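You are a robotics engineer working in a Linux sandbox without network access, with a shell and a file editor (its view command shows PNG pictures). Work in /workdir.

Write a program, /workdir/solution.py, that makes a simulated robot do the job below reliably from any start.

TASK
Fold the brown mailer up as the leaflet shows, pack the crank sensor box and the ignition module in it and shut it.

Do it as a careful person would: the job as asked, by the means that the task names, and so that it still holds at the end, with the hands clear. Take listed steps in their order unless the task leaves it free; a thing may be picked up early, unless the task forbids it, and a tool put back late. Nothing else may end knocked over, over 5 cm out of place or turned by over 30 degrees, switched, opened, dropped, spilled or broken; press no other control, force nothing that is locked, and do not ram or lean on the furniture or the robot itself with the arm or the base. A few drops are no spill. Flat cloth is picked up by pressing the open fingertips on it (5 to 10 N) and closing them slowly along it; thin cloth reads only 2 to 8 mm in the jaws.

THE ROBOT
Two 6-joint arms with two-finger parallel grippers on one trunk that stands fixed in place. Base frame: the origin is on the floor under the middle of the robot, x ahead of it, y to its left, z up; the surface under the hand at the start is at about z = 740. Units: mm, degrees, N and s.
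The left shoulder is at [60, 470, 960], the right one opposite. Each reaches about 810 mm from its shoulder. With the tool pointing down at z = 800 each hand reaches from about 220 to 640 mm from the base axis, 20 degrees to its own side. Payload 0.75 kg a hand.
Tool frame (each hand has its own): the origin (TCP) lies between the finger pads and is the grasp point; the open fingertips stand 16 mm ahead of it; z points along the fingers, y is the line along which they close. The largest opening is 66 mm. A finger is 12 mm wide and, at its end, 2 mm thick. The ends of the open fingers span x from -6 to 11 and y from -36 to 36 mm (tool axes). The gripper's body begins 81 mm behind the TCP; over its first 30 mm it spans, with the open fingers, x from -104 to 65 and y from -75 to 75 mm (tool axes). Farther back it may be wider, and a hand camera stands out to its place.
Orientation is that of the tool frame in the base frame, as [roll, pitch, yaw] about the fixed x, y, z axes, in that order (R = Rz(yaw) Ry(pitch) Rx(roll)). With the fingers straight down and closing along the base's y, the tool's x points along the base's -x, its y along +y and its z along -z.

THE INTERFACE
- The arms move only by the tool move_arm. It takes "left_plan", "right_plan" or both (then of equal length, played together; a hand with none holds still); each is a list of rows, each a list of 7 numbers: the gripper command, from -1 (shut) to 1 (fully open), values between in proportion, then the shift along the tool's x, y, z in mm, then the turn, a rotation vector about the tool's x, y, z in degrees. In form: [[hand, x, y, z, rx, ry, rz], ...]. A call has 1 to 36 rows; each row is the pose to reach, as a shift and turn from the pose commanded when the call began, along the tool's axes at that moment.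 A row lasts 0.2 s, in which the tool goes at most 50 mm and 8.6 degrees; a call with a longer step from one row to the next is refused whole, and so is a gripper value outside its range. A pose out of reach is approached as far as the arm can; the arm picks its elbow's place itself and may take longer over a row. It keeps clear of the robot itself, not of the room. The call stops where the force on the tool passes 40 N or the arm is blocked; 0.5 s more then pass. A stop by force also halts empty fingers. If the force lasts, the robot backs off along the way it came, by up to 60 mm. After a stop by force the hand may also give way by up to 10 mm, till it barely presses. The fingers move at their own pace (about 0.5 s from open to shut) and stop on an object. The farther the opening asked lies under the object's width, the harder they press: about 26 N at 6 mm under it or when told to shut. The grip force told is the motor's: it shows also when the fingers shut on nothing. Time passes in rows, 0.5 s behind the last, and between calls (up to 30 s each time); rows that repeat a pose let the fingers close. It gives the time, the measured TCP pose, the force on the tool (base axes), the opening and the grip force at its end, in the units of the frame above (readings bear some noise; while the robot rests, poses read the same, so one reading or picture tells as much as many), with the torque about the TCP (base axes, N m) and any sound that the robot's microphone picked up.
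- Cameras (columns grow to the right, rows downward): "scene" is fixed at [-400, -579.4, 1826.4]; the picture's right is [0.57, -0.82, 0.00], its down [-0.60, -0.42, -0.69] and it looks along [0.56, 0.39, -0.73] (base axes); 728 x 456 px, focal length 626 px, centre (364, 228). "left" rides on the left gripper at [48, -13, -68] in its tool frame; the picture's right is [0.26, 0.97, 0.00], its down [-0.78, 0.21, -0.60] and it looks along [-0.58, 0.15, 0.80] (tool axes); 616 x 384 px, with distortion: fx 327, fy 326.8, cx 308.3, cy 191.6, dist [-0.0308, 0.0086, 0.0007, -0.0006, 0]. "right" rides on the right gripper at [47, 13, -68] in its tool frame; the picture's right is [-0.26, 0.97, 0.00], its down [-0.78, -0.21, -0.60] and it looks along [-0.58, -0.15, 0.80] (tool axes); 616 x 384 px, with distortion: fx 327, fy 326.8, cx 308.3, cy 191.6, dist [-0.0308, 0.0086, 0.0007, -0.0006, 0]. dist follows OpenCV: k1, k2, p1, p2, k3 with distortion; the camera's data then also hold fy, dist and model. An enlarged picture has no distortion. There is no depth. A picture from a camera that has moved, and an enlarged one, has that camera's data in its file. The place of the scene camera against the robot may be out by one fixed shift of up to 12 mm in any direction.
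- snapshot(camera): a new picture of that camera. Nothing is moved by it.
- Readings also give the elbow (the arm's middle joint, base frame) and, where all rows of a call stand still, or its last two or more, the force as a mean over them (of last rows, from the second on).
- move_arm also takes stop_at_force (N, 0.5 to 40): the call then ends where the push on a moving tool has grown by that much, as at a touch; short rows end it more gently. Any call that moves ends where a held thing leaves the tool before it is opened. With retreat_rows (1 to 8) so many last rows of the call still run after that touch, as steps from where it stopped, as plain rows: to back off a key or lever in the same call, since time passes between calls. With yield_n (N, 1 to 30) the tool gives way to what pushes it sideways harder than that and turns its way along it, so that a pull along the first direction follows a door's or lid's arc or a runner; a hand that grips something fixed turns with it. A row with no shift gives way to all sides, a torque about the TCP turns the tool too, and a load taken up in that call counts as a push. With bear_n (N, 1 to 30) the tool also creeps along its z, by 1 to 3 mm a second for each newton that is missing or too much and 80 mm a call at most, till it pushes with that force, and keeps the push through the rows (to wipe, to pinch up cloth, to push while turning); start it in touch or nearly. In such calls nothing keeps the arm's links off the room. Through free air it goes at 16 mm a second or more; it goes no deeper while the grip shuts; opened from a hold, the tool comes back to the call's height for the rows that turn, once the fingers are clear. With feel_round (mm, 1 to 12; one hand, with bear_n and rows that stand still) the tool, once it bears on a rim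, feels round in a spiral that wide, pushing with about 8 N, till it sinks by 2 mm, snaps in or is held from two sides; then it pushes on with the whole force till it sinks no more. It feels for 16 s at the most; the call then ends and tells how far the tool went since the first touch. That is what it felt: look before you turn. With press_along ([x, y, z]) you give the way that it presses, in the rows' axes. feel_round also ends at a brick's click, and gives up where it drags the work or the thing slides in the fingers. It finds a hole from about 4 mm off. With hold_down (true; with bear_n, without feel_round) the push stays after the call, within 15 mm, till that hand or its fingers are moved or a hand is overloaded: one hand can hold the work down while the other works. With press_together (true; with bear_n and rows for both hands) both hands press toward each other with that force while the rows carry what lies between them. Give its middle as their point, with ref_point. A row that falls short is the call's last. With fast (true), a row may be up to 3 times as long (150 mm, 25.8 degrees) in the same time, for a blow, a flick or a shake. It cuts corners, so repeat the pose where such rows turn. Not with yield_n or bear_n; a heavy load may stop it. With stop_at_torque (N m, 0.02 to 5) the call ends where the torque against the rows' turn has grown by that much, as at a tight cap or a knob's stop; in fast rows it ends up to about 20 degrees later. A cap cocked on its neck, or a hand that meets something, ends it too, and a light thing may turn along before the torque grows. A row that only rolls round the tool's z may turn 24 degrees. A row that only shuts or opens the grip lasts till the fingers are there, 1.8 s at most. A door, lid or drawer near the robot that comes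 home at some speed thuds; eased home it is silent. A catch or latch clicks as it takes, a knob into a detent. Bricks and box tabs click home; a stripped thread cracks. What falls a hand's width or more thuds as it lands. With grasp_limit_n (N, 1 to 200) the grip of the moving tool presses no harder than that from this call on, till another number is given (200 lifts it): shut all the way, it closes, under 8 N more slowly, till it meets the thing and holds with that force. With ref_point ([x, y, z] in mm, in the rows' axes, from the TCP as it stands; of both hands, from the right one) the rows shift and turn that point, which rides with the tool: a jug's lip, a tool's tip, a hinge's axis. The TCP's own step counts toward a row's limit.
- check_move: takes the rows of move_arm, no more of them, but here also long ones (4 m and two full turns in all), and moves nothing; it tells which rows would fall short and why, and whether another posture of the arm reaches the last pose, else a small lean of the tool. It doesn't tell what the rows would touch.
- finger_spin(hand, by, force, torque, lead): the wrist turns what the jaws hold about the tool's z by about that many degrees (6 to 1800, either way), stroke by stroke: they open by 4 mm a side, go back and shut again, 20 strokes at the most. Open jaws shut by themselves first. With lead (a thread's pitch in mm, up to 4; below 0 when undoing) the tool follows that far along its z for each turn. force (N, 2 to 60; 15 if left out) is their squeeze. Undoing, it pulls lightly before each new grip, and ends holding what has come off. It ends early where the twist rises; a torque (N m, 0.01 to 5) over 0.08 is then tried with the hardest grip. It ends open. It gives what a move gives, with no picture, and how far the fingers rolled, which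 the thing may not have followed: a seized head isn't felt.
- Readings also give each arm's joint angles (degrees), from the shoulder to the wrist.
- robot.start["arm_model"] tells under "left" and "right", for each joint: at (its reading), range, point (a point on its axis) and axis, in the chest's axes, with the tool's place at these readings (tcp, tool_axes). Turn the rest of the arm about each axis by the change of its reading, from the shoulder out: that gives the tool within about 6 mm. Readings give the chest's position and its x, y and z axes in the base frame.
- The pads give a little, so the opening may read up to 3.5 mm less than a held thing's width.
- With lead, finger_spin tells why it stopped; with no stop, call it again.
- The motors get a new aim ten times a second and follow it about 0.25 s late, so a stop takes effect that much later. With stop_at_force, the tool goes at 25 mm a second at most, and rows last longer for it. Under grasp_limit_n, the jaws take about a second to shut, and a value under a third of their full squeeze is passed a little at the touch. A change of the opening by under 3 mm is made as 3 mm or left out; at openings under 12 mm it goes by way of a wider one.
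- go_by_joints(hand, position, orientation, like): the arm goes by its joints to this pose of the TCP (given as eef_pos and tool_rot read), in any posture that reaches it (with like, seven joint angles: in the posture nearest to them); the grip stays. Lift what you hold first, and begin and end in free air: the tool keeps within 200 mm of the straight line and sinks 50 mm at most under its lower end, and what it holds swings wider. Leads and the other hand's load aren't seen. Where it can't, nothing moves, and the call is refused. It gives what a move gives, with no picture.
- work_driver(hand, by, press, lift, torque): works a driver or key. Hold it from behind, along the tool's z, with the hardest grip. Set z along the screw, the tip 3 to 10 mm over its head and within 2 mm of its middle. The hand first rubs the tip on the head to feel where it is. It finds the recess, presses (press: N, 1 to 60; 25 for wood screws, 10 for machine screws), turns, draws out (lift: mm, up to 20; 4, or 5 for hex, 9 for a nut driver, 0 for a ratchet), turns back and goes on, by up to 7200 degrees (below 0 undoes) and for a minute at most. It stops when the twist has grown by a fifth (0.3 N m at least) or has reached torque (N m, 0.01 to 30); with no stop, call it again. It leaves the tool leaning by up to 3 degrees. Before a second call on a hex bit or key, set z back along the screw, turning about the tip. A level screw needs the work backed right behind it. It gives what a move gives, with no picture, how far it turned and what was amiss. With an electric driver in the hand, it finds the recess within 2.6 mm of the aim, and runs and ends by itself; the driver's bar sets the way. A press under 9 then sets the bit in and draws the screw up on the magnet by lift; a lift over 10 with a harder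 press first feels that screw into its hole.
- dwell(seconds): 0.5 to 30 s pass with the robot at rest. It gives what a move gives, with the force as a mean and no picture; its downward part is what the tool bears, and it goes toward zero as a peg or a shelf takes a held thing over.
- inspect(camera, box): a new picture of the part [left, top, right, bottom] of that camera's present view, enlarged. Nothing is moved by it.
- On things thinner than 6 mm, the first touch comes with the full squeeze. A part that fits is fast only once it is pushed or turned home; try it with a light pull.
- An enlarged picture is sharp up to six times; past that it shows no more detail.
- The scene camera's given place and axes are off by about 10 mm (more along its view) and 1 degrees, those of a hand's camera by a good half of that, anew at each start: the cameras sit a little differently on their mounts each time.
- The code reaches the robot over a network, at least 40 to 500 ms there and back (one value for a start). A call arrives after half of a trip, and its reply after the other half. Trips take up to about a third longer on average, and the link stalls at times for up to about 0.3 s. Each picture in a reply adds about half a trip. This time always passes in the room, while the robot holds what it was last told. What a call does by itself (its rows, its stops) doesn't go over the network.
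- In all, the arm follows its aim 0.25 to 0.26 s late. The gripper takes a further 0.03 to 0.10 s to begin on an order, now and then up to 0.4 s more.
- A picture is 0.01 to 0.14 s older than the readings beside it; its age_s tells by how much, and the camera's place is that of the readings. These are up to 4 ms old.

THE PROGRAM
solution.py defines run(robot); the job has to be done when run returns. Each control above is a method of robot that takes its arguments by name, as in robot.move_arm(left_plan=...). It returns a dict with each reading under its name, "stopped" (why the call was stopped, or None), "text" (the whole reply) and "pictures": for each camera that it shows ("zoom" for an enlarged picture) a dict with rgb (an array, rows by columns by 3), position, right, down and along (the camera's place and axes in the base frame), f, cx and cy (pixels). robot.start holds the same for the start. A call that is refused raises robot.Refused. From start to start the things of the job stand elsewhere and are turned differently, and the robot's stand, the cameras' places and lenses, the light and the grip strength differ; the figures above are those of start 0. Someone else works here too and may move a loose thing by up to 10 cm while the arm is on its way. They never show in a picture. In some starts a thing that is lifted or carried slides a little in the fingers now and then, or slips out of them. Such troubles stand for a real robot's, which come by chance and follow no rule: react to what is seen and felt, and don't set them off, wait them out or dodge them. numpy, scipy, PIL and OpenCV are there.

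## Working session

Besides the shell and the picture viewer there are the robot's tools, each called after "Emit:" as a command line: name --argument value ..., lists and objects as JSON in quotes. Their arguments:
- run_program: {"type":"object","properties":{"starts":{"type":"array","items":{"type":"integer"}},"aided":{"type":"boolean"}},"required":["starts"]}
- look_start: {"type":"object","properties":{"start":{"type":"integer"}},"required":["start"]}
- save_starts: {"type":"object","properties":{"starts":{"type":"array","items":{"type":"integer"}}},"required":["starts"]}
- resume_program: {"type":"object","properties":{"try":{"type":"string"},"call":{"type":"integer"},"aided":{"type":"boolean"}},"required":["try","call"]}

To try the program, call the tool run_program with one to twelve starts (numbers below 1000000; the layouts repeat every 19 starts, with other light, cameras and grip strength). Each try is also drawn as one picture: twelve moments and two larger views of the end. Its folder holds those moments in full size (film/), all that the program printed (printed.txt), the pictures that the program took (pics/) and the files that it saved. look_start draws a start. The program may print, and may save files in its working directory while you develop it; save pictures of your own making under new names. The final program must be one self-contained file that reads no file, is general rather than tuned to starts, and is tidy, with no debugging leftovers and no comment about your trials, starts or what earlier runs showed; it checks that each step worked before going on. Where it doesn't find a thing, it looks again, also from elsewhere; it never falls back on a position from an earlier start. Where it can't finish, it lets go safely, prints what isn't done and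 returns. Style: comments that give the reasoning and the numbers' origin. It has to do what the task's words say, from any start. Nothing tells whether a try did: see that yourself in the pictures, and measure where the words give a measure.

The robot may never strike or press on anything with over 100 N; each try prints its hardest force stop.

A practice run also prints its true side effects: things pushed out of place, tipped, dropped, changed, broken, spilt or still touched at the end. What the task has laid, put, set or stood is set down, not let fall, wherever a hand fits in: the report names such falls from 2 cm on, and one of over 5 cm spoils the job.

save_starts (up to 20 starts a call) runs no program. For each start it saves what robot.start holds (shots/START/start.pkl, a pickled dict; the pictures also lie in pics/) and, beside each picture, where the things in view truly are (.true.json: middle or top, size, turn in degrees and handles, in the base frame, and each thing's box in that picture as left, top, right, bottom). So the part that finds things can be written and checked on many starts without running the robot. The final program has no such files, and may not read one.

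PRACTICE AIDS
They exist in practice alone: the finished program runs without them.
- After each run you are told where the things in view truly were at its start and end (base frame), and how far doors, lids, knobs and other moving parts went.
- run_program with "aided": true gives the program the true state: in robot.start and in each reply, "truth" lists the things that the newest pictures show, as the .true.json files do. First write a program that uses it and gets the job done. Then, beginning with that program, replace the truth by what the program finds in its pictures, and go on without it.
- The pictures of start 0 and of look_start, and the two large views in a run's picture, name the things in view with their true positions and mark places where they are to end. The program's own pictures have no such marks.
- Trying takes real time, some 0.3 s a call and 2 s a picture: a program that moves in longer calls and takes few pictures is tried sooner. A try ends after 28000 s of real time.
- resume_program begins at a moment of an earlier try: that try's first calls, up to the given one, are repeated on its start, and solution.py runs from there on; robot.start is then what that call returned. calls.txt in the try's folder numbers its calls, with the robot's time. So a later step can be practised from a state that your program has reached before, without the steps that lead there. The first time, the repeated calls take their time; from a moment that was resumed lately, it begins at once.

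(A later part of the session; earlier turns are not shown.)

```bash
cd /workdir && cat src/g_items.py
```

```text
# ------------------------------------------------------------------------------------------- goods

class Item(NamedTuple):
    name: str
    side: int
    size: np.ndarray
    squeeze: float  # N: enough to lift it, and no more
    channel: str  # the View's image in which it stands out
    face: tuple  # its top as rectangles (from x, to x, from y, to y) with their values there, against the table's
    plug: bool = False


ITEMS = (Item("ignition module", 1, vec(80, 48, 17), 16, "shade",  # black body, white label, two lines, grey plug
              ((-39.5, 20, -22, 22, -0.7), (-34.5, 14.5, -14.5, 14.5, 0.45), (-32, 13, -10, -4.5, 0),
               (-30, 10, 1.5, 7, 0), (21, 39, -16, 16, 0.3)), plug=True),
         Item("crank sensor box", -1, vec(90, 48, 18), 12, "tan",  # blue, with a grey band and white letters
              ((-45, 45, -24, 24, -0.65), (-41, 41, -3, 21, -0.1), (-34, 34, -15, -5, -0.35))))
GRIP_HEIGHT = 6.0  # of the fingertips over the item's underside
SURE_MATCH, FAIR_MATCH = 0.6, 0.48  # the items correlate by 0.5 to 0.85, other things by up to 0.5
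CARRIES = 5  # tries, since an item may slip out more than once


def plug_contrast(view, height, place):
    """How much lighter and bluer it is where the module's plug would be than beside it: 0.2 or more if the
    plug is there, and under 0.07 at the module's other end."""
    points = vec(*((x, y, 0) for y in (-8, 8, -22, 22) for x in (26, 30, 34))) @ rz(place[2]).T
    pixels = view.project(view.camera(), points + vec(*place[:2], TABLE + height))
    on, beside = sample(view.shade - 2 * view.tan, pixels).reshape(2, -1)
    return np.clip(np.median(on) - np.median(beside), 0, 0.4) if view.free(pixels).all() else 0.12


def match_item(view, item, centre, reach, base, cell, yaws):
    """Place and correlation of the best match of an item's top, with its underside `base` over the table."""
    def local_contrast(image, known):
        mean, share = (cv2.GaussianBlur(np.float32(part), (0, 0), 12 / cell) for part in (image * known, known))
        return np.clip(image - mean / (share + 1e-3), -0.5, 0.5) * known

    half = 60.0
    x, y = np.meshgrid(*[np.arange(-half, half + cell / 2, cell)] * 2, indexing="ij")
    face = np.zeros_like(x)
    for x0, x1, y0, y1, value in item.face:
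        depths = np.minimum((x - x0, y - y0), (x1 - x, y1 - y))
        face += np.clip(depths / cell + 0.5, 0, 1).prod(0) * (value - face)
    area = np.float32((np.abs(x) < item.size[0] / 2 + 6) & (np.abs(y) < item.size[1] / 2 + 6))
    stencil = np.float32(local_contrast(face, np.ones_like(face)) * area)
    pixels = view.from_above(centre, half + cell * round(reach / cell), cell, base + item.size[2])
    evidence = local_contrast(sample(getattr(view, item.channel), pixels), view.free(pixels))
    found, score = best_match(evidence, stencil / norm(stencil), cell, yaws, area)
    return found + vec(*centre[:2], 0), score


def match_closely(view, item, place, base):
    """Refine a rough place, trying the item both ways round: its two ends are much alike."""
    def merit(match):
        return match[1] + (0.3 * plug_contrast(view, base + item.size[2], match[0]) if item.plug else 0)

    return max((match_item(view, item, place, 30, base, 1, place[2] + turn + np.arange(-5, 6)) for turn in (0, 180)),
               key=merit)


def find_item(view, item, centre, reach, base=0.0):
    """An item's most likely x, y and yaw in the base frame, within `reach` of `centre`, and the correlation."""
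    place, score = match_item(view, item, centre, reach, base, 2.5, np.arange(0, 360, 6))
    place, score = match_closely(view, item, place, base)
    dev_item(view, item, centre, reach, base, place, score)  #DEV
    return place, score


def search(arm, item):
    """Look over this hand's part of the table for an item. Glare can hide it from any one direction."""
    found = []
    for x, y, heading in ((270, 330, 0), (270, 180, 0), (270, 470, 0), (380, 260, -20), (380, 420, 20), (300, 200, -60)):
        pose = arm.rig.mailer.to_local(Pose(vec(x, arm.side * y, TABLE + 300), aim(arm.side * heading, 100)))
        if arm.reaches(pose):
            arm.jump(pose)
            found.append(find_item(arm.look(), item, vec(430, arm.side * y), 260))
            if found[-1][1] > SURE_MATCH:
                break
    place, score = max(found, key=lambda match: match[1])
    if score < FAIR_MATCH:
        raise Failed(f"the {item.name} was not found")
    return place


def grasp_for(arm, place, pitch=90, spin=0):
    """The grasp across an item at that place, of the two that there are."""
    options = []
    for turn in (0, 180):
        pose = Pose(vec(*place[:2], TABLE + GRIP_HEIGHT), aim(place[2] + turn, pitch, spin), OPEN)
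        joints = arm.joints_for(pose), arm.joints_for(pose.moved(110 * UP))
        if all(q is not None for q in joints):
            # The wrist cannot roll through 180 degrees, so start near the roll with which the item is put down.
            options.append((abs(joints[0][5] + 0.65 * spin), turn, pose))
    if not options:
        raise Blocked("the item is out of reach as it lies")
    return arm.rig.mailer.to_local(min(options)[2])


def holds(arm, item):
    return arm.goal.gap == 0 and abs(arm.gap - item.size[1]) < 7


def check_held(arm, item):
    if not holds(arm, item):
        raise Blocked(f"the {item.name} is not in the hand")


def pick_up(arm, item, place, pitch=90, spin=0):
    """Take an item and lift it a little. It may be moved while the hand is on its way, so the hand looks
    twice more as it comes down."""
    def look_again(aimed):
        seen, score = find_item(arm.look(), item, aimed, 120)
        if score < FAIR_MATCH:
            raise Blocked(f"the {item.name} has gone")
        return seen, norm(seen[:2] - aimed[:2]) < 12 and abs(wrap(seen[2] - aimed[2], 180)) < 10

    for _ in range(TRIES):
        grasp = grasp_for(arm, place, pitch, spin)
        arm.jump(grasp.moved(110 * UP))
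        arm.go(grasp.moved(45 * UP + ramp(pitch, (76, 90), (20, 40)) * grasp.rot[:, 0]))  # to see both its ends
        place, unmoved = look_again(place)
        if unmoved:
            grasp = grasp_for(arm, place, pitch, spin)
            arm.go(grasp.moved(20 * UP))
            arm.settle()
            place, unmoved = look_again(place)
        if unmoved:
            arm.go(grasp, step=10)
            arm.grip(0, hold=5, grasp_limit_n=item.squeeze)
            arm.shift(12 * UP, step=4)
            check_held(arm, item)
            return
        arm.go(grasp.moved(110 * UP))
    raise Blocked(f"the {item.name} keeps moving")


def set_down(arm, item, pose):
    arm.go(pose.moved(10 * UP), step=12)
    check_held(arm, item)
    arm.settle()
    arm.go(pose.moved(-UP), step=4, hold=1)
    arm.grip(min(arm.gap + 8, OPEN), grasp_limit_n=200)
    arm.shift(80 * UP)


def rise_empty(arm, item):
    """Get the hand up and open. An item that is still in it goes back to where it was taken."""
    if holds(arm, item):
        arm.retrace()
    arm.go(Pose(vec(*arm.aimed.tip[:2], 110)))
    arm.grip(OPEN, hold=1, grasp_limit_n=200)


def drag_item(arm, top, shift):
    """Where the jaws do not fit round an item, the fingertips drag it by its top."""
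    bear_down(arm, 5, top.moved(-120 * top.rot[:, 2]), top)
    arm.go(top.moved(shift), Pose(push=ZERO), top.moved(shift + 30 * UP), step=10)


def draw_off_stand(arm, item, place):
    """Only a leaning hand fits so near the robot's stand."""
    mailer = arm.rig.mailer
    top = Pose(vec(max(place[0], 200), place[1], TABLE + item.size[2]), aim(0, 115), 20)
    drag_item(arm, mailer.to_local(top), mailer.axes.T @ X * (320 - top.tip[0]))


def draw_to_berth(arm, item, place, berth):
    mailer = arm.rig.mailer
    middle = mailer.axes.T @ (vec(*place[:2], TABLE) - mailer.origin)
    top = vec(*np.clip(middle[:2], (-20, -48), (6, 48)), CARD + item.size[2])  # the fingers keep off the walls
    drag_item(arm, Pose(top, berth.rot, 0), (berth.tip - middle) * vec(1, 1, 0))


def put_aside(arm, item):
    """Carry an item out of the hands' way, so low that it comes to no harm if it slips."""
    outline = arm.rig.mailer.outline()
    spot = vec(535, arm.side * 362, arm.side * 15)  # the grippers' bodies come down to the table nearer than this
    while norm(outline[:, :2] - spot[:2], axis=1).min() < 65:
        spot[1] += arm.side * 10
    place = search(arm, item)
    for _ in range(CARRIES):
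        if norm(place[:2] - spot[:2]) < 15 and abs(wrap(place[2] - spot[2], 180)) < 20:
            return
        try:
            if place[0] < 268:
                draw_off_stand(arm, item, place)
            else:
                pick_up(arm, item, place)
                set_down(arm, item, grasp_for(arm, spot)._replace(gap=0))
        except Blocked as trouble:
            dev_note("BLOCKED", trouble)  #DEV
            print("Trying again:", trouble)
        rise_empty(arm, item)
        place = search(arm, item)
    raise Failed(f"the {item.name} could not be put aside")


def seat_in_hand(arm, item):
    """How far the item's middle is from the fingertips, in the mailer's axes: it may have slid in the grip."""
    mailer, view = arm.rig.mailer, arm.look()
    tip = mailer.to_base(arm.actual).tip
    place, score = match_closely(view, item, vec(*tip[:2], mailer.place[2]), tip[2] - TABLE - GRIP_HEIGHT)
    dev_item(view, item, tip, 20, tip[2] - TABLE - GRIP_HEIGHT, place, score)  #DEV
    return mailer.axes.T @ vec(*(place[:2] - tip[:2]), 0) if score > FAIR_MATCH else ZERO


def lies_clear(mailer, item, place):
    """Whether an item lies in its half of the floor, clear of where the tuck flap and the wing come down."""
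    corners = vec(*((x, y, 0) for x in SIDES for y in SIDES)) * item.size / 2 @ rz(place[2]).T
    x, y, _ = ((corners + vec(*place[:2], 0) - mailer.origin) @ mailer.axes).T
    dev_note("   lies", x.min().round(), x.max().round(), y.min().round(), y.max().round())  #DEV
    return x.min() > -49 and (item.side * y).mean() > 20 and (item.side * y).max() < 79


def pack(arm, item):
    """Lay an item into its half of the mailer; if it does not come to lie well, move it there."""
    mailer, side = arm.rig.mailer, arm.side
    berth = Pose(vec(2, side * 29, CARD + GRIP_HEIGHT), aim(0, 76, 180))  # so the gripper's body clears the lid
    place, inside = None, False
    for _ in range(CARRIES):
        try:
            if inside:
                draw_to_berth(arm, item, place, berth)
            else:
                pick_up(arm, item, search(arm, item), 76, 180)
                arm.go(Pose(vec(-40, side * 175, 20), berth.rot))
                check_held(arm, item)
                survey(arm.other)
                arm.go(Pose(vec(-40, side * 165, 92)), Pose(vec(-25, side * 29, 92)), berth.moved(76 * UP))
                check_held(arm, item)
                set_down(arm, item, berth.moved(-seat_in_hand(arm, item)))
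        except Blocked as trouble:
            dev_note("BLOCKED", trouble)  #DEV
            print("Trying again:", trouble)
        rise_empty(arm, item)
        if abs(arm.aimed.tip[1]) < 150:
            arm.go(Pose(vec(-50, side * 60, 150)))
        arm.jump(lookout(arm))
        survey(arm.other)  # the near wall hides this half from this hand's camera
        place, score = find_item(arm.other.look(), item, mailer.origin, 75, CARD)
        inside = score > FAIR_MATCH
        if inside and lies_clear(mailer, item, place):
            return
    raise Failed(f"the {item.name} could not be packed")
```

```bash
cd /workdir && cat build.py && cat src/h_run.py && ls src dev && cat src/x_drop.py 2>/dev/null || cat dev/x_drop.py
```

```text
import sys,glob,re
src=''.join(open(f).read() for f in sorted(glob.glob('/workdir/src/*.py')))
args=dict(a.split('=') if '=' in a else (a,1) for a in sys.argv[1:])
if 'final' in args:
    src=''.join(l for l in src.splitlines(True) if '#DEV' not in l); assert 'dev_' not in src
else:
    r=args.get('resume'); r=r and (r.split(':')[0],int(r.split(':')[1]))
    src+=f"\nRESUME={r!r}\nSTOP_AT={args.get('stop')!r}\nTRUTH={args.get('truth','')!r}\n"+open('/workdir/dev/hooks.py').read()
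    if 'extra' in args: src+=open('/workdir/dev/'+args['extra']+'.py').read()
open(args.get('out','/workdir/solution.py'),'w').write(src)


# ----------------------------------------------------------------------------------------- the job

def work(arm, task, hold, step, hoped, done):
    """Do a step while the other hand holds the card, until a look shows that it is `done`. `hoped` gives
    the angles that the panels concerned usually take."""
    holder, mailer = arm.other, arm.rig.mailer
    for _ in range(TRIES):
        if done(mailer.angles):
            return
        dev_step(arm.rig, task, _)  #DEV
        try:
            let_go(arm)
            if holder.hold is not hold:
                let_go(holder)
                holder.hold = hold
                hold(holder)
                if survey(arm) > 8:
                    raise Blocked("the mailer has moved under the holding hand")
            step(arm)
        except Blocked as trouble:
            dev_note("BLOCKED", trouble)  #DEV
            arm.retrace()
            let_go(holder)
        if survey(arm, hoped) > 8:
            let_go(holder)
    if not done(mailer.angles):
        raise Failed(f"could not {task}")


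def bend(arm, task, hold, step, hoped, least):
    """A step that is done when the first of its panels is folded by at `least` so many degrees."""
    work(arm, task, hold, step, hoped, lambda angles: angles[next(iter(hoped))] >= least)


def move_mailer(rig, place):
    for arm in rig.arms.values():
        let_go(arm)
    survey(rig.left)
    for _ in range(TRIES):
        if rig.mailer.distance(place) < 12:
            return
        dev_step(rig, "slide", _)  #DEV
        slide_mailer(rig, place)
        survey(rig.left)
    if rig.mailer.distance(place) > 25:
        raise Failed("the blank could not be moved")


def clear_table(rig):
    for item in ITEMS:
        arm = rig.arms[item.side]
        dev_step(rig, "park " + item.name, 0)  #DEV
        put_aside(arm, item)
        stand_aside(arm)


def crease_walls(rig):
    right, wing = rig.right, ("wing", -1)
    move_mailer(rig, vec(np.clip(rig.room - 280, 315, 345), 0, 0))
    bend(right, "lift the wing", hold_lid, lift_wing, {wing: 17}, 5)
    bend(right, "crease the front wall", hold_front_wall, crease_front_wall, {"front": 25, wing: 20}, 17)
    bend(right, "raise the back wall", hold_floor_edge, raise_back_wall, {"back": 54, "lid": 1, wing: 20}, 35)


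def fold_walls(rig):
    right, wing = rig.right, ("wing", -1)
    move_mailer(rig, vec(np.clip(rig.room - 180, 397, 410), 0, 0))
    for wall, step in (("back", fold_back_wall), ("front", fold_front_wall)):
        hoped = {wall: 88, (wall + " ear", 1): -15, (wall + " ear", -1): -15}
        bend(right, f"fold the {wall} wall", hold_side_panel, step, hoped, 80)
    work(right, "flatten the wing", hold_side_panel, flatten_wing, {wing: 0}, lambda angles: angles[wing] < 8)


def fold_ears(rig):
    ends = (("front", -1), ("back", 1))
    for arm in (rig.right, rig.left):
        for wall, end in ends:
            bend(arm, f"fold the {arm.name} {wall} ear", hold_side_panel, partial(fold_ear, end=end),
                 {(wall + " ear", arm.side): 90, wall: 87}, 78)
    for wall, end in ends:
        bend(rig.left, f"set the {wall} wall upright", hold_side_panel, partial(nudge_wall, end=end), {wall: 88}, 84)


def fold_side(arm, hold_for_roll):
    strips = [(name, arm.side) for name in ("outer", "top", "inner")]

    def curled(angles):  # a finger needs 8 mm under the free edge
        return vec(63, 6.6, 60.4) @ np.sin(np.radians(np.cumsum([angles[strip] for strip in strips]))) > 8

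    def locked(angles):  # had the tabs come out again, the wall would have fallen back to some 55 degrees
        return strips[2] in arm.rig.mailer.locked and angles[strips[0]] > 75

    work(arm, f"curl the {arm.name} side", hold_floor, curl_side, dict(zip(strips, (5, 3, 3))), curled)
    bend(arm, f"raise the {arm.name} side", hold_floor, raise_side, dict(zip(strips, (52, 18, 15))), 35)
    work(arm, f"roll in the {arm.name} side", hold_for_roll, roll_side, dict(zip(strips, (90, 86, 94))), locked)
    arm.rig.mailer.lock({strips[0]: 90})


def fold_sides(rig):
    fold_side(rig.right, hold_side_panel)
    fold_side(rig.left, hold_near_wall)


def pack_items(rig):
    for arm in rig.arms.values():
        let_go(arm)
    for item in ITEMS:
        dev_step(rig, "pack " + item.name, 0)  #DEV
        pack(rig.arms[item.side], item)


def fold_flaps(rig):
    bend(rig.left, "fold the tuck flap", hold_far_wall, fold_tuck, {"tuck": 64, "lid": 1}, 52)
    for arm in (rig.left, rig.right):
        bend(arm, f"fold the {arm.name} wing", hold_far_wall, fold_wing, {("wing", arm.side): 87, "lid": 1}, 82)


def shut(rig):
    let_go(rig.left)
    bend(rig.right, "tip the lid", None, tip_lid, {"lid": 24, "tuck": 64}, 12)
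    bend(rig.right, "shut the lid", back_up, shut_lid, {"lid": 90, "tuck": 88}, 76)
    let_go(rig.left)
    survey(rig.right, {"lid": 91})
    bend(rig.right, "press the lid home", None, press_lid, {"lid": 91}, 85)


def clear_hands(rig):
    for arm in rig.arms.values():
        try:
            let_go(arm)
            if arm.aimed.tip[2] < 120:
                arm.go(Pose(push=ZERO), Pose(vec(*arm.aimed.tip[:2], 120)))
        except Failed as failure:
            print(f"The {arm.name} hand may not be clear:", failure)


STAGES = ((calibrate, "measure the blank"), (clear_table, "put the goods aside"), (crease_walls, "crease the walls"),
          (fold_walls, "fold the front and back wall"), (fold_ears, "fold the ears"),
          (fold_sides, "roll in the side walls"), (pack_items, "pack the goods"),
          (fold_flaps, "fold the tuck flap and the wings"), (shut, "shut the lid"))


def run(robot):
    rig = Rig(robot)
    for number, (stage, _) in enumerate(STAGES):
        if dev_skip(rig, stage):  #DEV
            continue  #DEV
        try:
            stage(rig)
        except Failed as failure:
            print(f"Stopped: {failure}. Not done:", ", ".join(name for _, name in STAGES[number:]))
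            dev_note("FAILED", failure)  #DEV
            break
    else:
        print("The mailer is folded, packed and shut.")
    clear_hands(rig)
    dev_end(rig)  #DEV
dev:
a2.py
a3.py
a4.py
a5.py
again.sh
clear.py
ctl.py
curl_stats.py
design.py
dry.py
dry2.py
e1.py
e10.py
e11.py
e12.py
e13.py
e14.py
e15.py
e16.py
e17.py
e18.py
e19.py
e2.py
e20.py
e21.py
e22.py
e23.py
e24.py
e25.py
e3.py
e4.py
e5.py
e6.py
e7.py
e8.py
e9.py
ed.py
env.py
flat.py
hooks.py
kin.py
lib0.py
load.py
model.py
mv.py
mv2.py
ops.py
reach.py
rect.py
roll_stats.py
slide_stats.py
slip_stats.py
sol_050.py
src_053
src_054
src_056
src_056b
src_057
src_060
src_062
src_065
t_all.py
t_cal.py
t_cal2.py
t_cal3.py
tr.py
wing_lid.py
x_curl.py
x_draw.py
x_drop.py
x_grip.py
x_probe.py

src:
a_base.py
b_rig.py
c_mailer.py
d_vision.py
e_survey.py
f_steps.py
g_items.py
h_run.py

_seat = seat_in_hand
def seat_in_hand(arm, item):
    if not DEV.get(item.name):
        DEV[item.name] = True
        arm.go(Pose(vec(-8, arm.side * 50, 85), rz(14) @ arm.aimed.rot))
        arm.grip(60)
        raise Blocked("test drop")
    return _seat(arm, item)
```

```bash
cd /workdir && cat src/a_base.py src/b_rig.py
```

```text
"""Fold a roll-end mailer, pack the crank sensor box and the ignition module, and shut it.

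The leaflet's order is kept: front and back wall, ears, side walls (rolled in till their tabs click),
then packing, tuck flap and wings, and the lid. One hand holds the card down while the other folds.
A crease springs back by about two fifths, so whatever has to stand by itself is bent well past its
place. The arms are first calibrated against the flat blank; after that the hand cameras measure the
mailer's place and its fold angles between the steps, and a step that fell short is done again.

Units are mm, degrees, N and s. Most poses are given in the mailer's frame: origin on the table under
the middle of its floor, x toward the lid, y to the left, z up. "side" is +1 for left, -1 for right.
"""
import re
from functools import partial
from typing import NamedTuple

import cv2
import numpy as np
from scipy.ndimage import map_coordinates
from scipy.optimize import least_squares
from scipy.spatial.transform import Rotation

TABLE = 740.0  # height of the table top, from the robot's description
SIDES = (1, -1)
TRIES = 3  # for each step


class Failed(Exception):
    """A step could not be done."""


class Blocked(Failed):
    """A hand met something or could not reach; the step may be tried again."""


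class Refused(Blocked):
    """The robot refused a call, and nothing has moved."""


# ---------------------------------------------------------------------------------------- geometry

def vec(*values):
    return np.array(values, float)


X, Y, UP, ZERO = vec(1, 0, 0), vec(0, 1, 0), vec(0, 0, 1), vec(0, 0, 0)
norm = np.linalg.norm
ramp = np.interp


def sin_cos(angle):
    return np.sin(np.radians(angle)), np.cos(np.radians(angle))


def atan(y, x):
    return np.degrees(np.arctan2(y, x))


def wrap(angle, period=360):
    return (angle + period / 2) % period - period / 2


def rx(angle):
    s, c = sin_cos(angle)
    return np.array([[1, 0, 0], [0, c, -s], [0, s, c]])


def ry(angle):
    s, c = sin_cos(angle)
    return np.array([[c, 0, s], [0, 1, 0], [-s, 0, c]])


def rz(angle):
    s, c = sin_cos(angle)
    return np.array([[c, -s, 0], [s, c, 0], [0, 0, 1]])


def from_rotvec(turn):
    return cv2.Rodrigues(np.radians(turn))[0]


def to_rotvec(rot):
    return Rotation.from_matrix(rot).as_rotvec(degrees=True)


def about(centre, rot, point):
    return centre + rot @ (point - centre)


def aim(heading, pitch, spin=0):
    """Tool axes with the fingers heading that way, `pitch` below level. Without spin the jaws close
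    sideways and the camera hangs underneath."""
    return rz(heading) @ ry(pitch + 90) @ rz(spin)


class Pose(NamedTuple):
    """The point between the fingertips, the tool's axes, the jaws' gap and the force that the hand is
    to exert. None keeps the present value."""
    tip: np.ndarray = None
    rot: np.ndarray = None
    gap: float = None
    push: np.ndarray = None

    def moved(self, shift):
        return self._replace(tip=self.tip + shift)

    def pushing(self, force):
        return self._replace(push=force)

    def finger(self, toward):
        """The tip of the finger that lies on the `toward` side."""
        jaw = self.rot[:, 1]
        return self.tip + jaw * np.sign(jaw @ toward) * (self.gap / 2 + 0.3)


def finger_at(point, rot, gap, toward, push=None):
    """The pose that puts the tip of the finger on the `toward` side at `point`."""
    return Pose(point - Pose(ZERO, rot, gap).finger(toward), rot, gap, push)


def blend(a, b, share):
    return Pose(a.tip + share * (b.tip - a.tip), a.rot @ from_rotvec(share * to_rotvec(a.rot.T @ b.rot)),
                a.gap + share * (b.gap - a.gap), a.push + share * (b.push - a.push))


def steps_between(a, b, step, turn):
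    return max(1, int(np.ceil(max(norm(b.tip - a.tip) / step, norm(to_rotvec(a.rot.T @ b.rot)) / turn))))


# -------------------------------------------------------------------------------------- kinematics
# Links and joint ranges are those of robot.start["arm_model"]; its fixed third joint is left out.

LOWEST = vec(-175, -104, 2, -175, -105, -175)
HIGHEST = vec(175, 70, 178, 175, 126, 175)
UPPER_ARM, FOREARM, HAND = vec(60, 0, 300), 300.0, 199.7
FLANGE = ry(90)
TIP = vec(3.3, 0, 16)  # middle of the fingertips' end edges, in the tool frame
OPEN = 66.0


def shoulder(side):
    return vec(60, 470 * side, 960)


def chain(side, q):
    """TCP, tool axes, and each joint's place and axis."""
    yawed = rz(-side * q[0])
    upper = yawed @ ry(q[1])
    fore = upper @ ry(q[2] - 90)
    rolled = fore @ rx(-side * q[3])
    bent = rolled @ ry(q[4])
    base = shoulder(side)
    elbow = base + upper @ UPPER_ARM
    wrist = elbow + FOREARM * fore[:, 0]
    places = np.array([base, base, elbow, wrist, wrist, wrist])
    axes = np.array([-side * UP, yawed[:, 1], yawed[:, 1], -side * fore[:, 0], rolled[:, 1], -side * bent[:, 0]])
    return wrist + HAND * bent[:, 0], bent @ rx(-side * q[5]) @ FLANGE, places, axes


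def solve_joints(side, tcp, rot, near=None):
    """The postures that give a tool pose: the usual one and that with the wrist flipped, or only the one
    nearer to `near`."""
    wrist = tcp - HAND * rot[:, 2] - shoulder(side)
    span, upper = norm(wrist), norm(UPPER_ARM)
    if span > upper + FOREARM - 0.5:
        return []
    crank = atan(UPPER_ARM[0], UPPER_ARM[2])
    at_shoulder = np.degrees(np.arccos((upper ** 2 + span ** 2 - FOREARM ** 2) / (2 * upper * span)))
    at_elbow = np.degrees(np.arccos((upper ** 2 + FOREARM ** 2 - span ** 2) / (2 * upper * FOREARM)))
    yaw = atan(wrist[1], wrist[0])
    lean, bend = atan(norm(wrist[:2]), wrist[2]) - at_shoulder - crank, 180 - at_elbow + crank
    m = (rz(yaw) @ ry(lean + bend - 90)).T @ rot @ FLANGE.T
    roll, pitch, spin = atan(m[1, 0], -m[2, 0]), atan(norm(m[1:, 0]), m[0, 0]), atan(m[0, 1], m[0, 2])
    postures = [vec(-side * yaw, lean, bend, -side * wrap(roll + flip), sign * pitch, -side * wrap(spin + flip))
                for flip, sign in ((0, 1), (180, -1))]
    return postures if near is None else [min(postures, key=lambda q: np.abs(q - near).sum())]


def joint_torques(side, q, push):
    """N m at each joint from the arm's own weight, and from a force exerted at the fingertips."""
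    tcp, rot, places, axes = chain(side, q)

    def moments(point, force):
        return (np.cross(point - places, force) * axes).sum(1) / 1000

    links = ((0.8, (places[1] + places[2]) / 2 + 30 * UP, 2), (0.7, (places[2] + places[3]) / 2, 3),
             (0.85, places[3] + rot @ vec(-10, 0, 85), 6))  # kg, centre, number of joints that carry it
    weight = sum(moments(centre, -9.81 * kg * UP) * (np.arange(6) < carried) for kg, centre, carried in links)
    return weight, moments(tcp + rot @ TIP, push)


# ------------------------------------------------------------------------------------------ motion
# The servos act as springs with friction, so each command is led by what the joint will give way.
# The figures are fitted to the difference between commanded and read joint angles.

SAG = vec(0, 0.16, 0.16, 1.0, 0.5, 0)  # degrees per N m of the arm's weight
SOFTNESS = vec(0.5, 0.2, 0.22, 1.25, 0.6, 2.0)  # degrees per N m of a push
FRICTION = vec(0.26, 0.6, 0.4, 0.1, 0.1, 0.35)  # degrees by which a moving joint trails
SPARE_RANGE = vec(0, 0, 0, 25, 0, 10)  # degrees that the rolling joints keep in hand where a move begins
MAX_ROWS, ROW_STEP, ROW_TURN = 36, 49, 8.5  # just inside move_arm's limits


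class Arm:
    """One arm. Its methods take and give poses in the mailer's frame; `goal` is in the base frame."""

    def __init__(self, rig, side):
        self.rig, self.side = rig, side
        self.name = "left" if side > 0 else "right"
        self.errors = np.zeros(12)  # joint offsets, then shift and turn of the camera on its mount
        self.cast = np.ones(3)  # the colour in which its camera shows grey
        tcp, rot = self.read_tool()
        position, axes = camera_pose(rig.reply["pictures"][self.name])
        self.mount = rot.T @ (position - tcp), rot.T @ axes
        self.goal = Pose(gap=self.gap)
        self.trail = []  # the way that the hand came since its last jump
        self.hold = None  # the function by which it is holding the card down
        self.take_over(1.0)

    @property
    def other(self):
        return self.rig.arms[-self.side]

    @property
    def gap(self):
        return self.rig.reply[self.name + "_gripper_width"]

    @property
    def aimed(self):
        return self.rig.mailer.to_local(self.goal)

    @property
    def actual(self):
        return self.rig.mailer.to_local(self.true_pose(self.read_joints()))

    def read_tool(self):
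        reply = self.rig.reply
        return (vec(*reply[self.name + "_eef_pos"]),
                Rotation.from_euler("xyz", reply[self.name + "_tool_rot"], degrees=True).as_matrix())

    def read_joints(self, tool=None):
        """The tool's pose is read more finely than the joints, so these are solved from it."""
        rough = np.delete(vec(*self.rig.reply[self.name + "_joint angles"]), 2)
        return (solve_joints(self.side, *(tool or self.read_tool()), rough) or [rough])[0]

    def true_pose(self, q):
        tcp, rot = chain(self.side, q + self.errors[:6])[:2]
        return Pose(tcp + rot @ TIP, rot, self.gap, ZERO)

    def joints_for(self, pose, near=None):
        """What the motors must read for a pose in the base frame; None if the arm cannot take it."""
        spare = SPARE_RANGE if near is None else 0
        for q in solve_joints(self.side, pose.tip - pose.rot @ TIP, pose.rot, near):
            if np.all((LOWEST + spare < q) & (q < HIGHEST - spare)):
                return q - self.errors[:6]
        return None

    def reaches(self, pose):
        return self.joints_for(self.rig.mailer.to_base(pose)) is not None

    def take_over(self, sagged):
        """Carry on from where the arm is; `sagged` is the share of its sag that it has gone through."""
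        self.q = self.read_joints()
        self.goal = self.true_pose(self.q)._replace(gap=self.goal.gap)
        self.lead, self.trim, self.windup = np.zeros(6), np.zeros(6), np.zeros(6)
        weight = joint_torques(self.side, self.q, ZERO)[0]
        self.command = Pose(*chain(self.side, self.q - sagged * SAG * weight)[:2], self.goal.gap, ZERO)

    def command_for(self, pose):
        """Advance the servo model to this pose, and give the TCP command that brings the hand there."""
        q = self.joints_for(pose, self.q)
        weight, load = joint_torques(self.side, q, pose.push)
        travel, windup = q - self.q, SOFTNESS * load
        # Friction opposes the motion, or the growing push in a joint that stands still.
        urge = travel + (windup - self.windup) * np.exp(-np.abs(travel) / 0.1)
        self.lead = np.clip(self.lead + 4 * urge, -FRICTION, FRICTION)
        self.q, self.windup, self.goal = q, windup, pose
        return Pose(*chain(self.side, q - SAG * weight + self.lead + windup + self.trim)[:2], pose.gap, ZERO)

    def jump(self, pose):
        """Go through free air by the joints; the jaws stay as they are."""
        q = self.joints_for(self.rig.mailer.to_base(pose))
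        if q is None:
            raise Blocked(f"the {self.name} hand cannot reach")
        try:
            self.turn_joints(q)
        except Refused:  # the swing is too wide for one call
            for between in np.linspace(self.q, q, 4)[1:]:
                self.turn_joints(between)

    def turn_joints(self, q):
        tcp, rot = chain(self.side, q - SAG * joint_torques(self.side, q, ZERO)[0])[:2]
        self.rig.call("go_by_joints", hand=self.name, position=tcp.tolist(), like=np.insert(q, 2, 0).tolist(),
                      orientation=Rotation.from_matrix(rot).as_euler("xyz", degrees=True).tolist())
        if self.rig.reply["stopped"]:
            self.rig.recover([self])
            self.trail = []
            raise Blocked(f"the {self.name} hand was stopped on its way")
        self.goal = self.true_pose(q)._replace(gap=self.goal.gap)
        self.q = self.read_joints(chain(self.side, q)[:2])  # in the posture that the arm has really taken
        self.command, self.trail = Pose(tcp, rot, self.goal.gap, ZERO), [self.goal]
        self.lead = np.clip(self.q - self.read_joints(), -FRICTION, FRICTION)
        self.trim, self.windup = np.zeros(6), np.zeros(6)

    def go(self, *poses, **how):
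        self.rig.go({self: poses}, **how)

    def shift(self, by, **how):
        self.go(Pose(self.aimed.tip + by), **how)

    def grip(self, gap, hold=2, **how):
        """The jaws run ahead of the arm, so where that matters they get a call of their own."""
        self.go(Pose(gap=gap), hold=hold, **how)

    def settle(self, tolerance=1.0):
        """In free air: take out what the servo model missed."""
        for _ in range(3):
            if norm(self.actual.tip - self.aimed.tip) < tolerance:
                return
            miss = self.q - self.read_joints()
            off = np.abs(miss) > vec(0.05, 0.05, 0.07, 0.15, 0.15, 0.5)  # each about 0.5 mm at the tips
            already_led = np.sign(miss) * self.lead > 0.9 * FRICTION
            self.trim = np.clip(self.trim + 0.8 * miss * off * already_led, -1, 1)
            self.lead = np.where(off, np.sign(miss) * FRICTION, self.lead)
            self.go(Pose(), hold=1)

    def retrace(self):
        """Back out the way that the hand came, which is known to be free."""
        way = [self.rig.mailer.to_local(pose.pushing(ZERO)) for pose in self.trail[::-1]]
        if way:
            self.go(*way)
            self.trail = self.trail[:1]

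    def look(self):
        picture = self.rig.call("snapshot", camera=self.name)["pictures"][self.name]
        return View(self, picture)


class Rig:
    """Both arms, the latest readings and what is known of the mailer."""

    def __init__(self, robot):
        self.robot, self.reply = robot, robot.start
        self.mailer = Mailer()
        self.arms = {side: Arm(self, side) for side in SIDES}
        self.left, self.right = self.arms[1], self.arms[-1]
        self.clicks = 0
        self.room = None  # how far ahead the table is known to be free: the leaflet stands beyond the flat blank

    def call(self, control, **arguments):
        try:
            reply = getattr(self.robot, control)(**arguments)
        except self.robot.Refused as refusal:
            raise Refused(f"{control} was refused: {refusal}") from None
        if "left_eef_pos" in reply:
            self.reply = reply
        self.clicks += str(reply.get("heard", "")).count("click")
        dev_call(self, control, arguments, reply)  #DEV
        return reply

    def wait(self, seconds):
        self.call("dwell", seconds=seconds)

    def go(self, plans, step=25, turn=6, hold=0, **options):
        """Move one hand or both through lists of poses, by at most `step` and `turn` a row."""
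        paths = {arm: [arm.goal] for arm in plans}
        corners = {arm: [] for arm in plans}
        for poses in zip(*plans.values()):
            for arm, pose in zip(plans, poses):
                given = self.mailer.to_base(pose)
                corners[arm].append(Pose(*(old if new is None else new for new, old in zip(given, paths[arm][-1]))))
            count = max(steps_between(paths[arm][-1], corners[arm][-1], step, turn) for arm in plans)
            for arm, path in paths.items():
                path += [blend(path[-1], corners[arm][-1], (i + 1) / count) for i in range(count)]
        for arm, path in paths.items():
            q = arm.q
            for pose in path[1:]:
                q = arm.joints_for(pose, q)
                if q is None:
                    raise Blocked(f"the {arm.name} hand cannot reach")
        self.follow({arm: path[1:] + path[-1:] * hold for arm, path in paths.items()}, options)

    def follow(self, paths, options):
        arms = list(paths)
        ahead = list(zip(*paths.values()))
        while ahead:
            rows, ends = {arm: [] for arm in arms}, []
            for poses in ahead:
                targets = {arm: arm.command_for(pose) for arm, pose in zip(arms, poses)}
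                starts = {arm: (rows[arm] or [arm.command])[-1] for arm in arms}
                count = max(steps_between(starts[arm], targets[arm], ROW_STEP, ROW_TURN) for arm in arms)
                for arm in arms:
                    rows[arm] += [blend(starts[arm], targets[arm], (i + 1) / count) for i in range(count)]
                ends.append(len(rows[arms[0]]))
                if ends[-1] > MAX_ROWS - 6 or any(norm(to_rotvec(arm.command.rot.T @ targets[arm].rot)) > 150
                                                  for arm in arms):
                    break
            plans = {}
            for arm in arms:
                tcp, rot = arm.command[:2]
                plans[arm.name + "_plan"] = [
                    [float(np.clip(2 * row.gap / OPEN - 1, -1, 1)), *(rot.T @ (row.tip - tcp)).tolist(),
                     *to_rotvec(rot.T @ row.rot).tolist()] for row in rows[arm]]
            stopped = self.call("move_arm", **plans, **options)["stopped"]
            row = re.search(r"row (\d+)", stopped or "")
            done = int(np.searchsorted(ends, int(row.group(1)))) if row else len(ends)
            for index, arm in enumerate(arms):
                arm.command = rows[arm][-1]
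                arm.trail += [poses[index] for poses in ahead[:done]]
                if re.search(rf"{arm.name} hand out of reach[^(]*\b{len(rows[arm])} \(", self.reply["text"]):
                    arm.take_over(1.0)  # the last row fell short, so the next call counts from where it ended
            ahead = ahead[done:]
            if stopped:
                self.recover(arms)
                # Card that springs out from between the jaws counts as a lost load, but does no harm.
                if "held thing" not in stopped:
                    raise Blocked(stopped)

    def recover(self, moving):
        """A stop cancels both hands' commands, so a hand that was holding the card must press again."""
        pushes = {arm: arm.goal.push for arm in self.arms.values()}
        for arm, push in pushes.items():
            arm.take_over(0.0 if push.any() else 0.5)
        for arm, push in pushes.items():
            if arm not in moving and push.any():
                self.follow({arm: [arm.goal.pushing(push / 2), arm.goal.pushing(push)]}, {})
```

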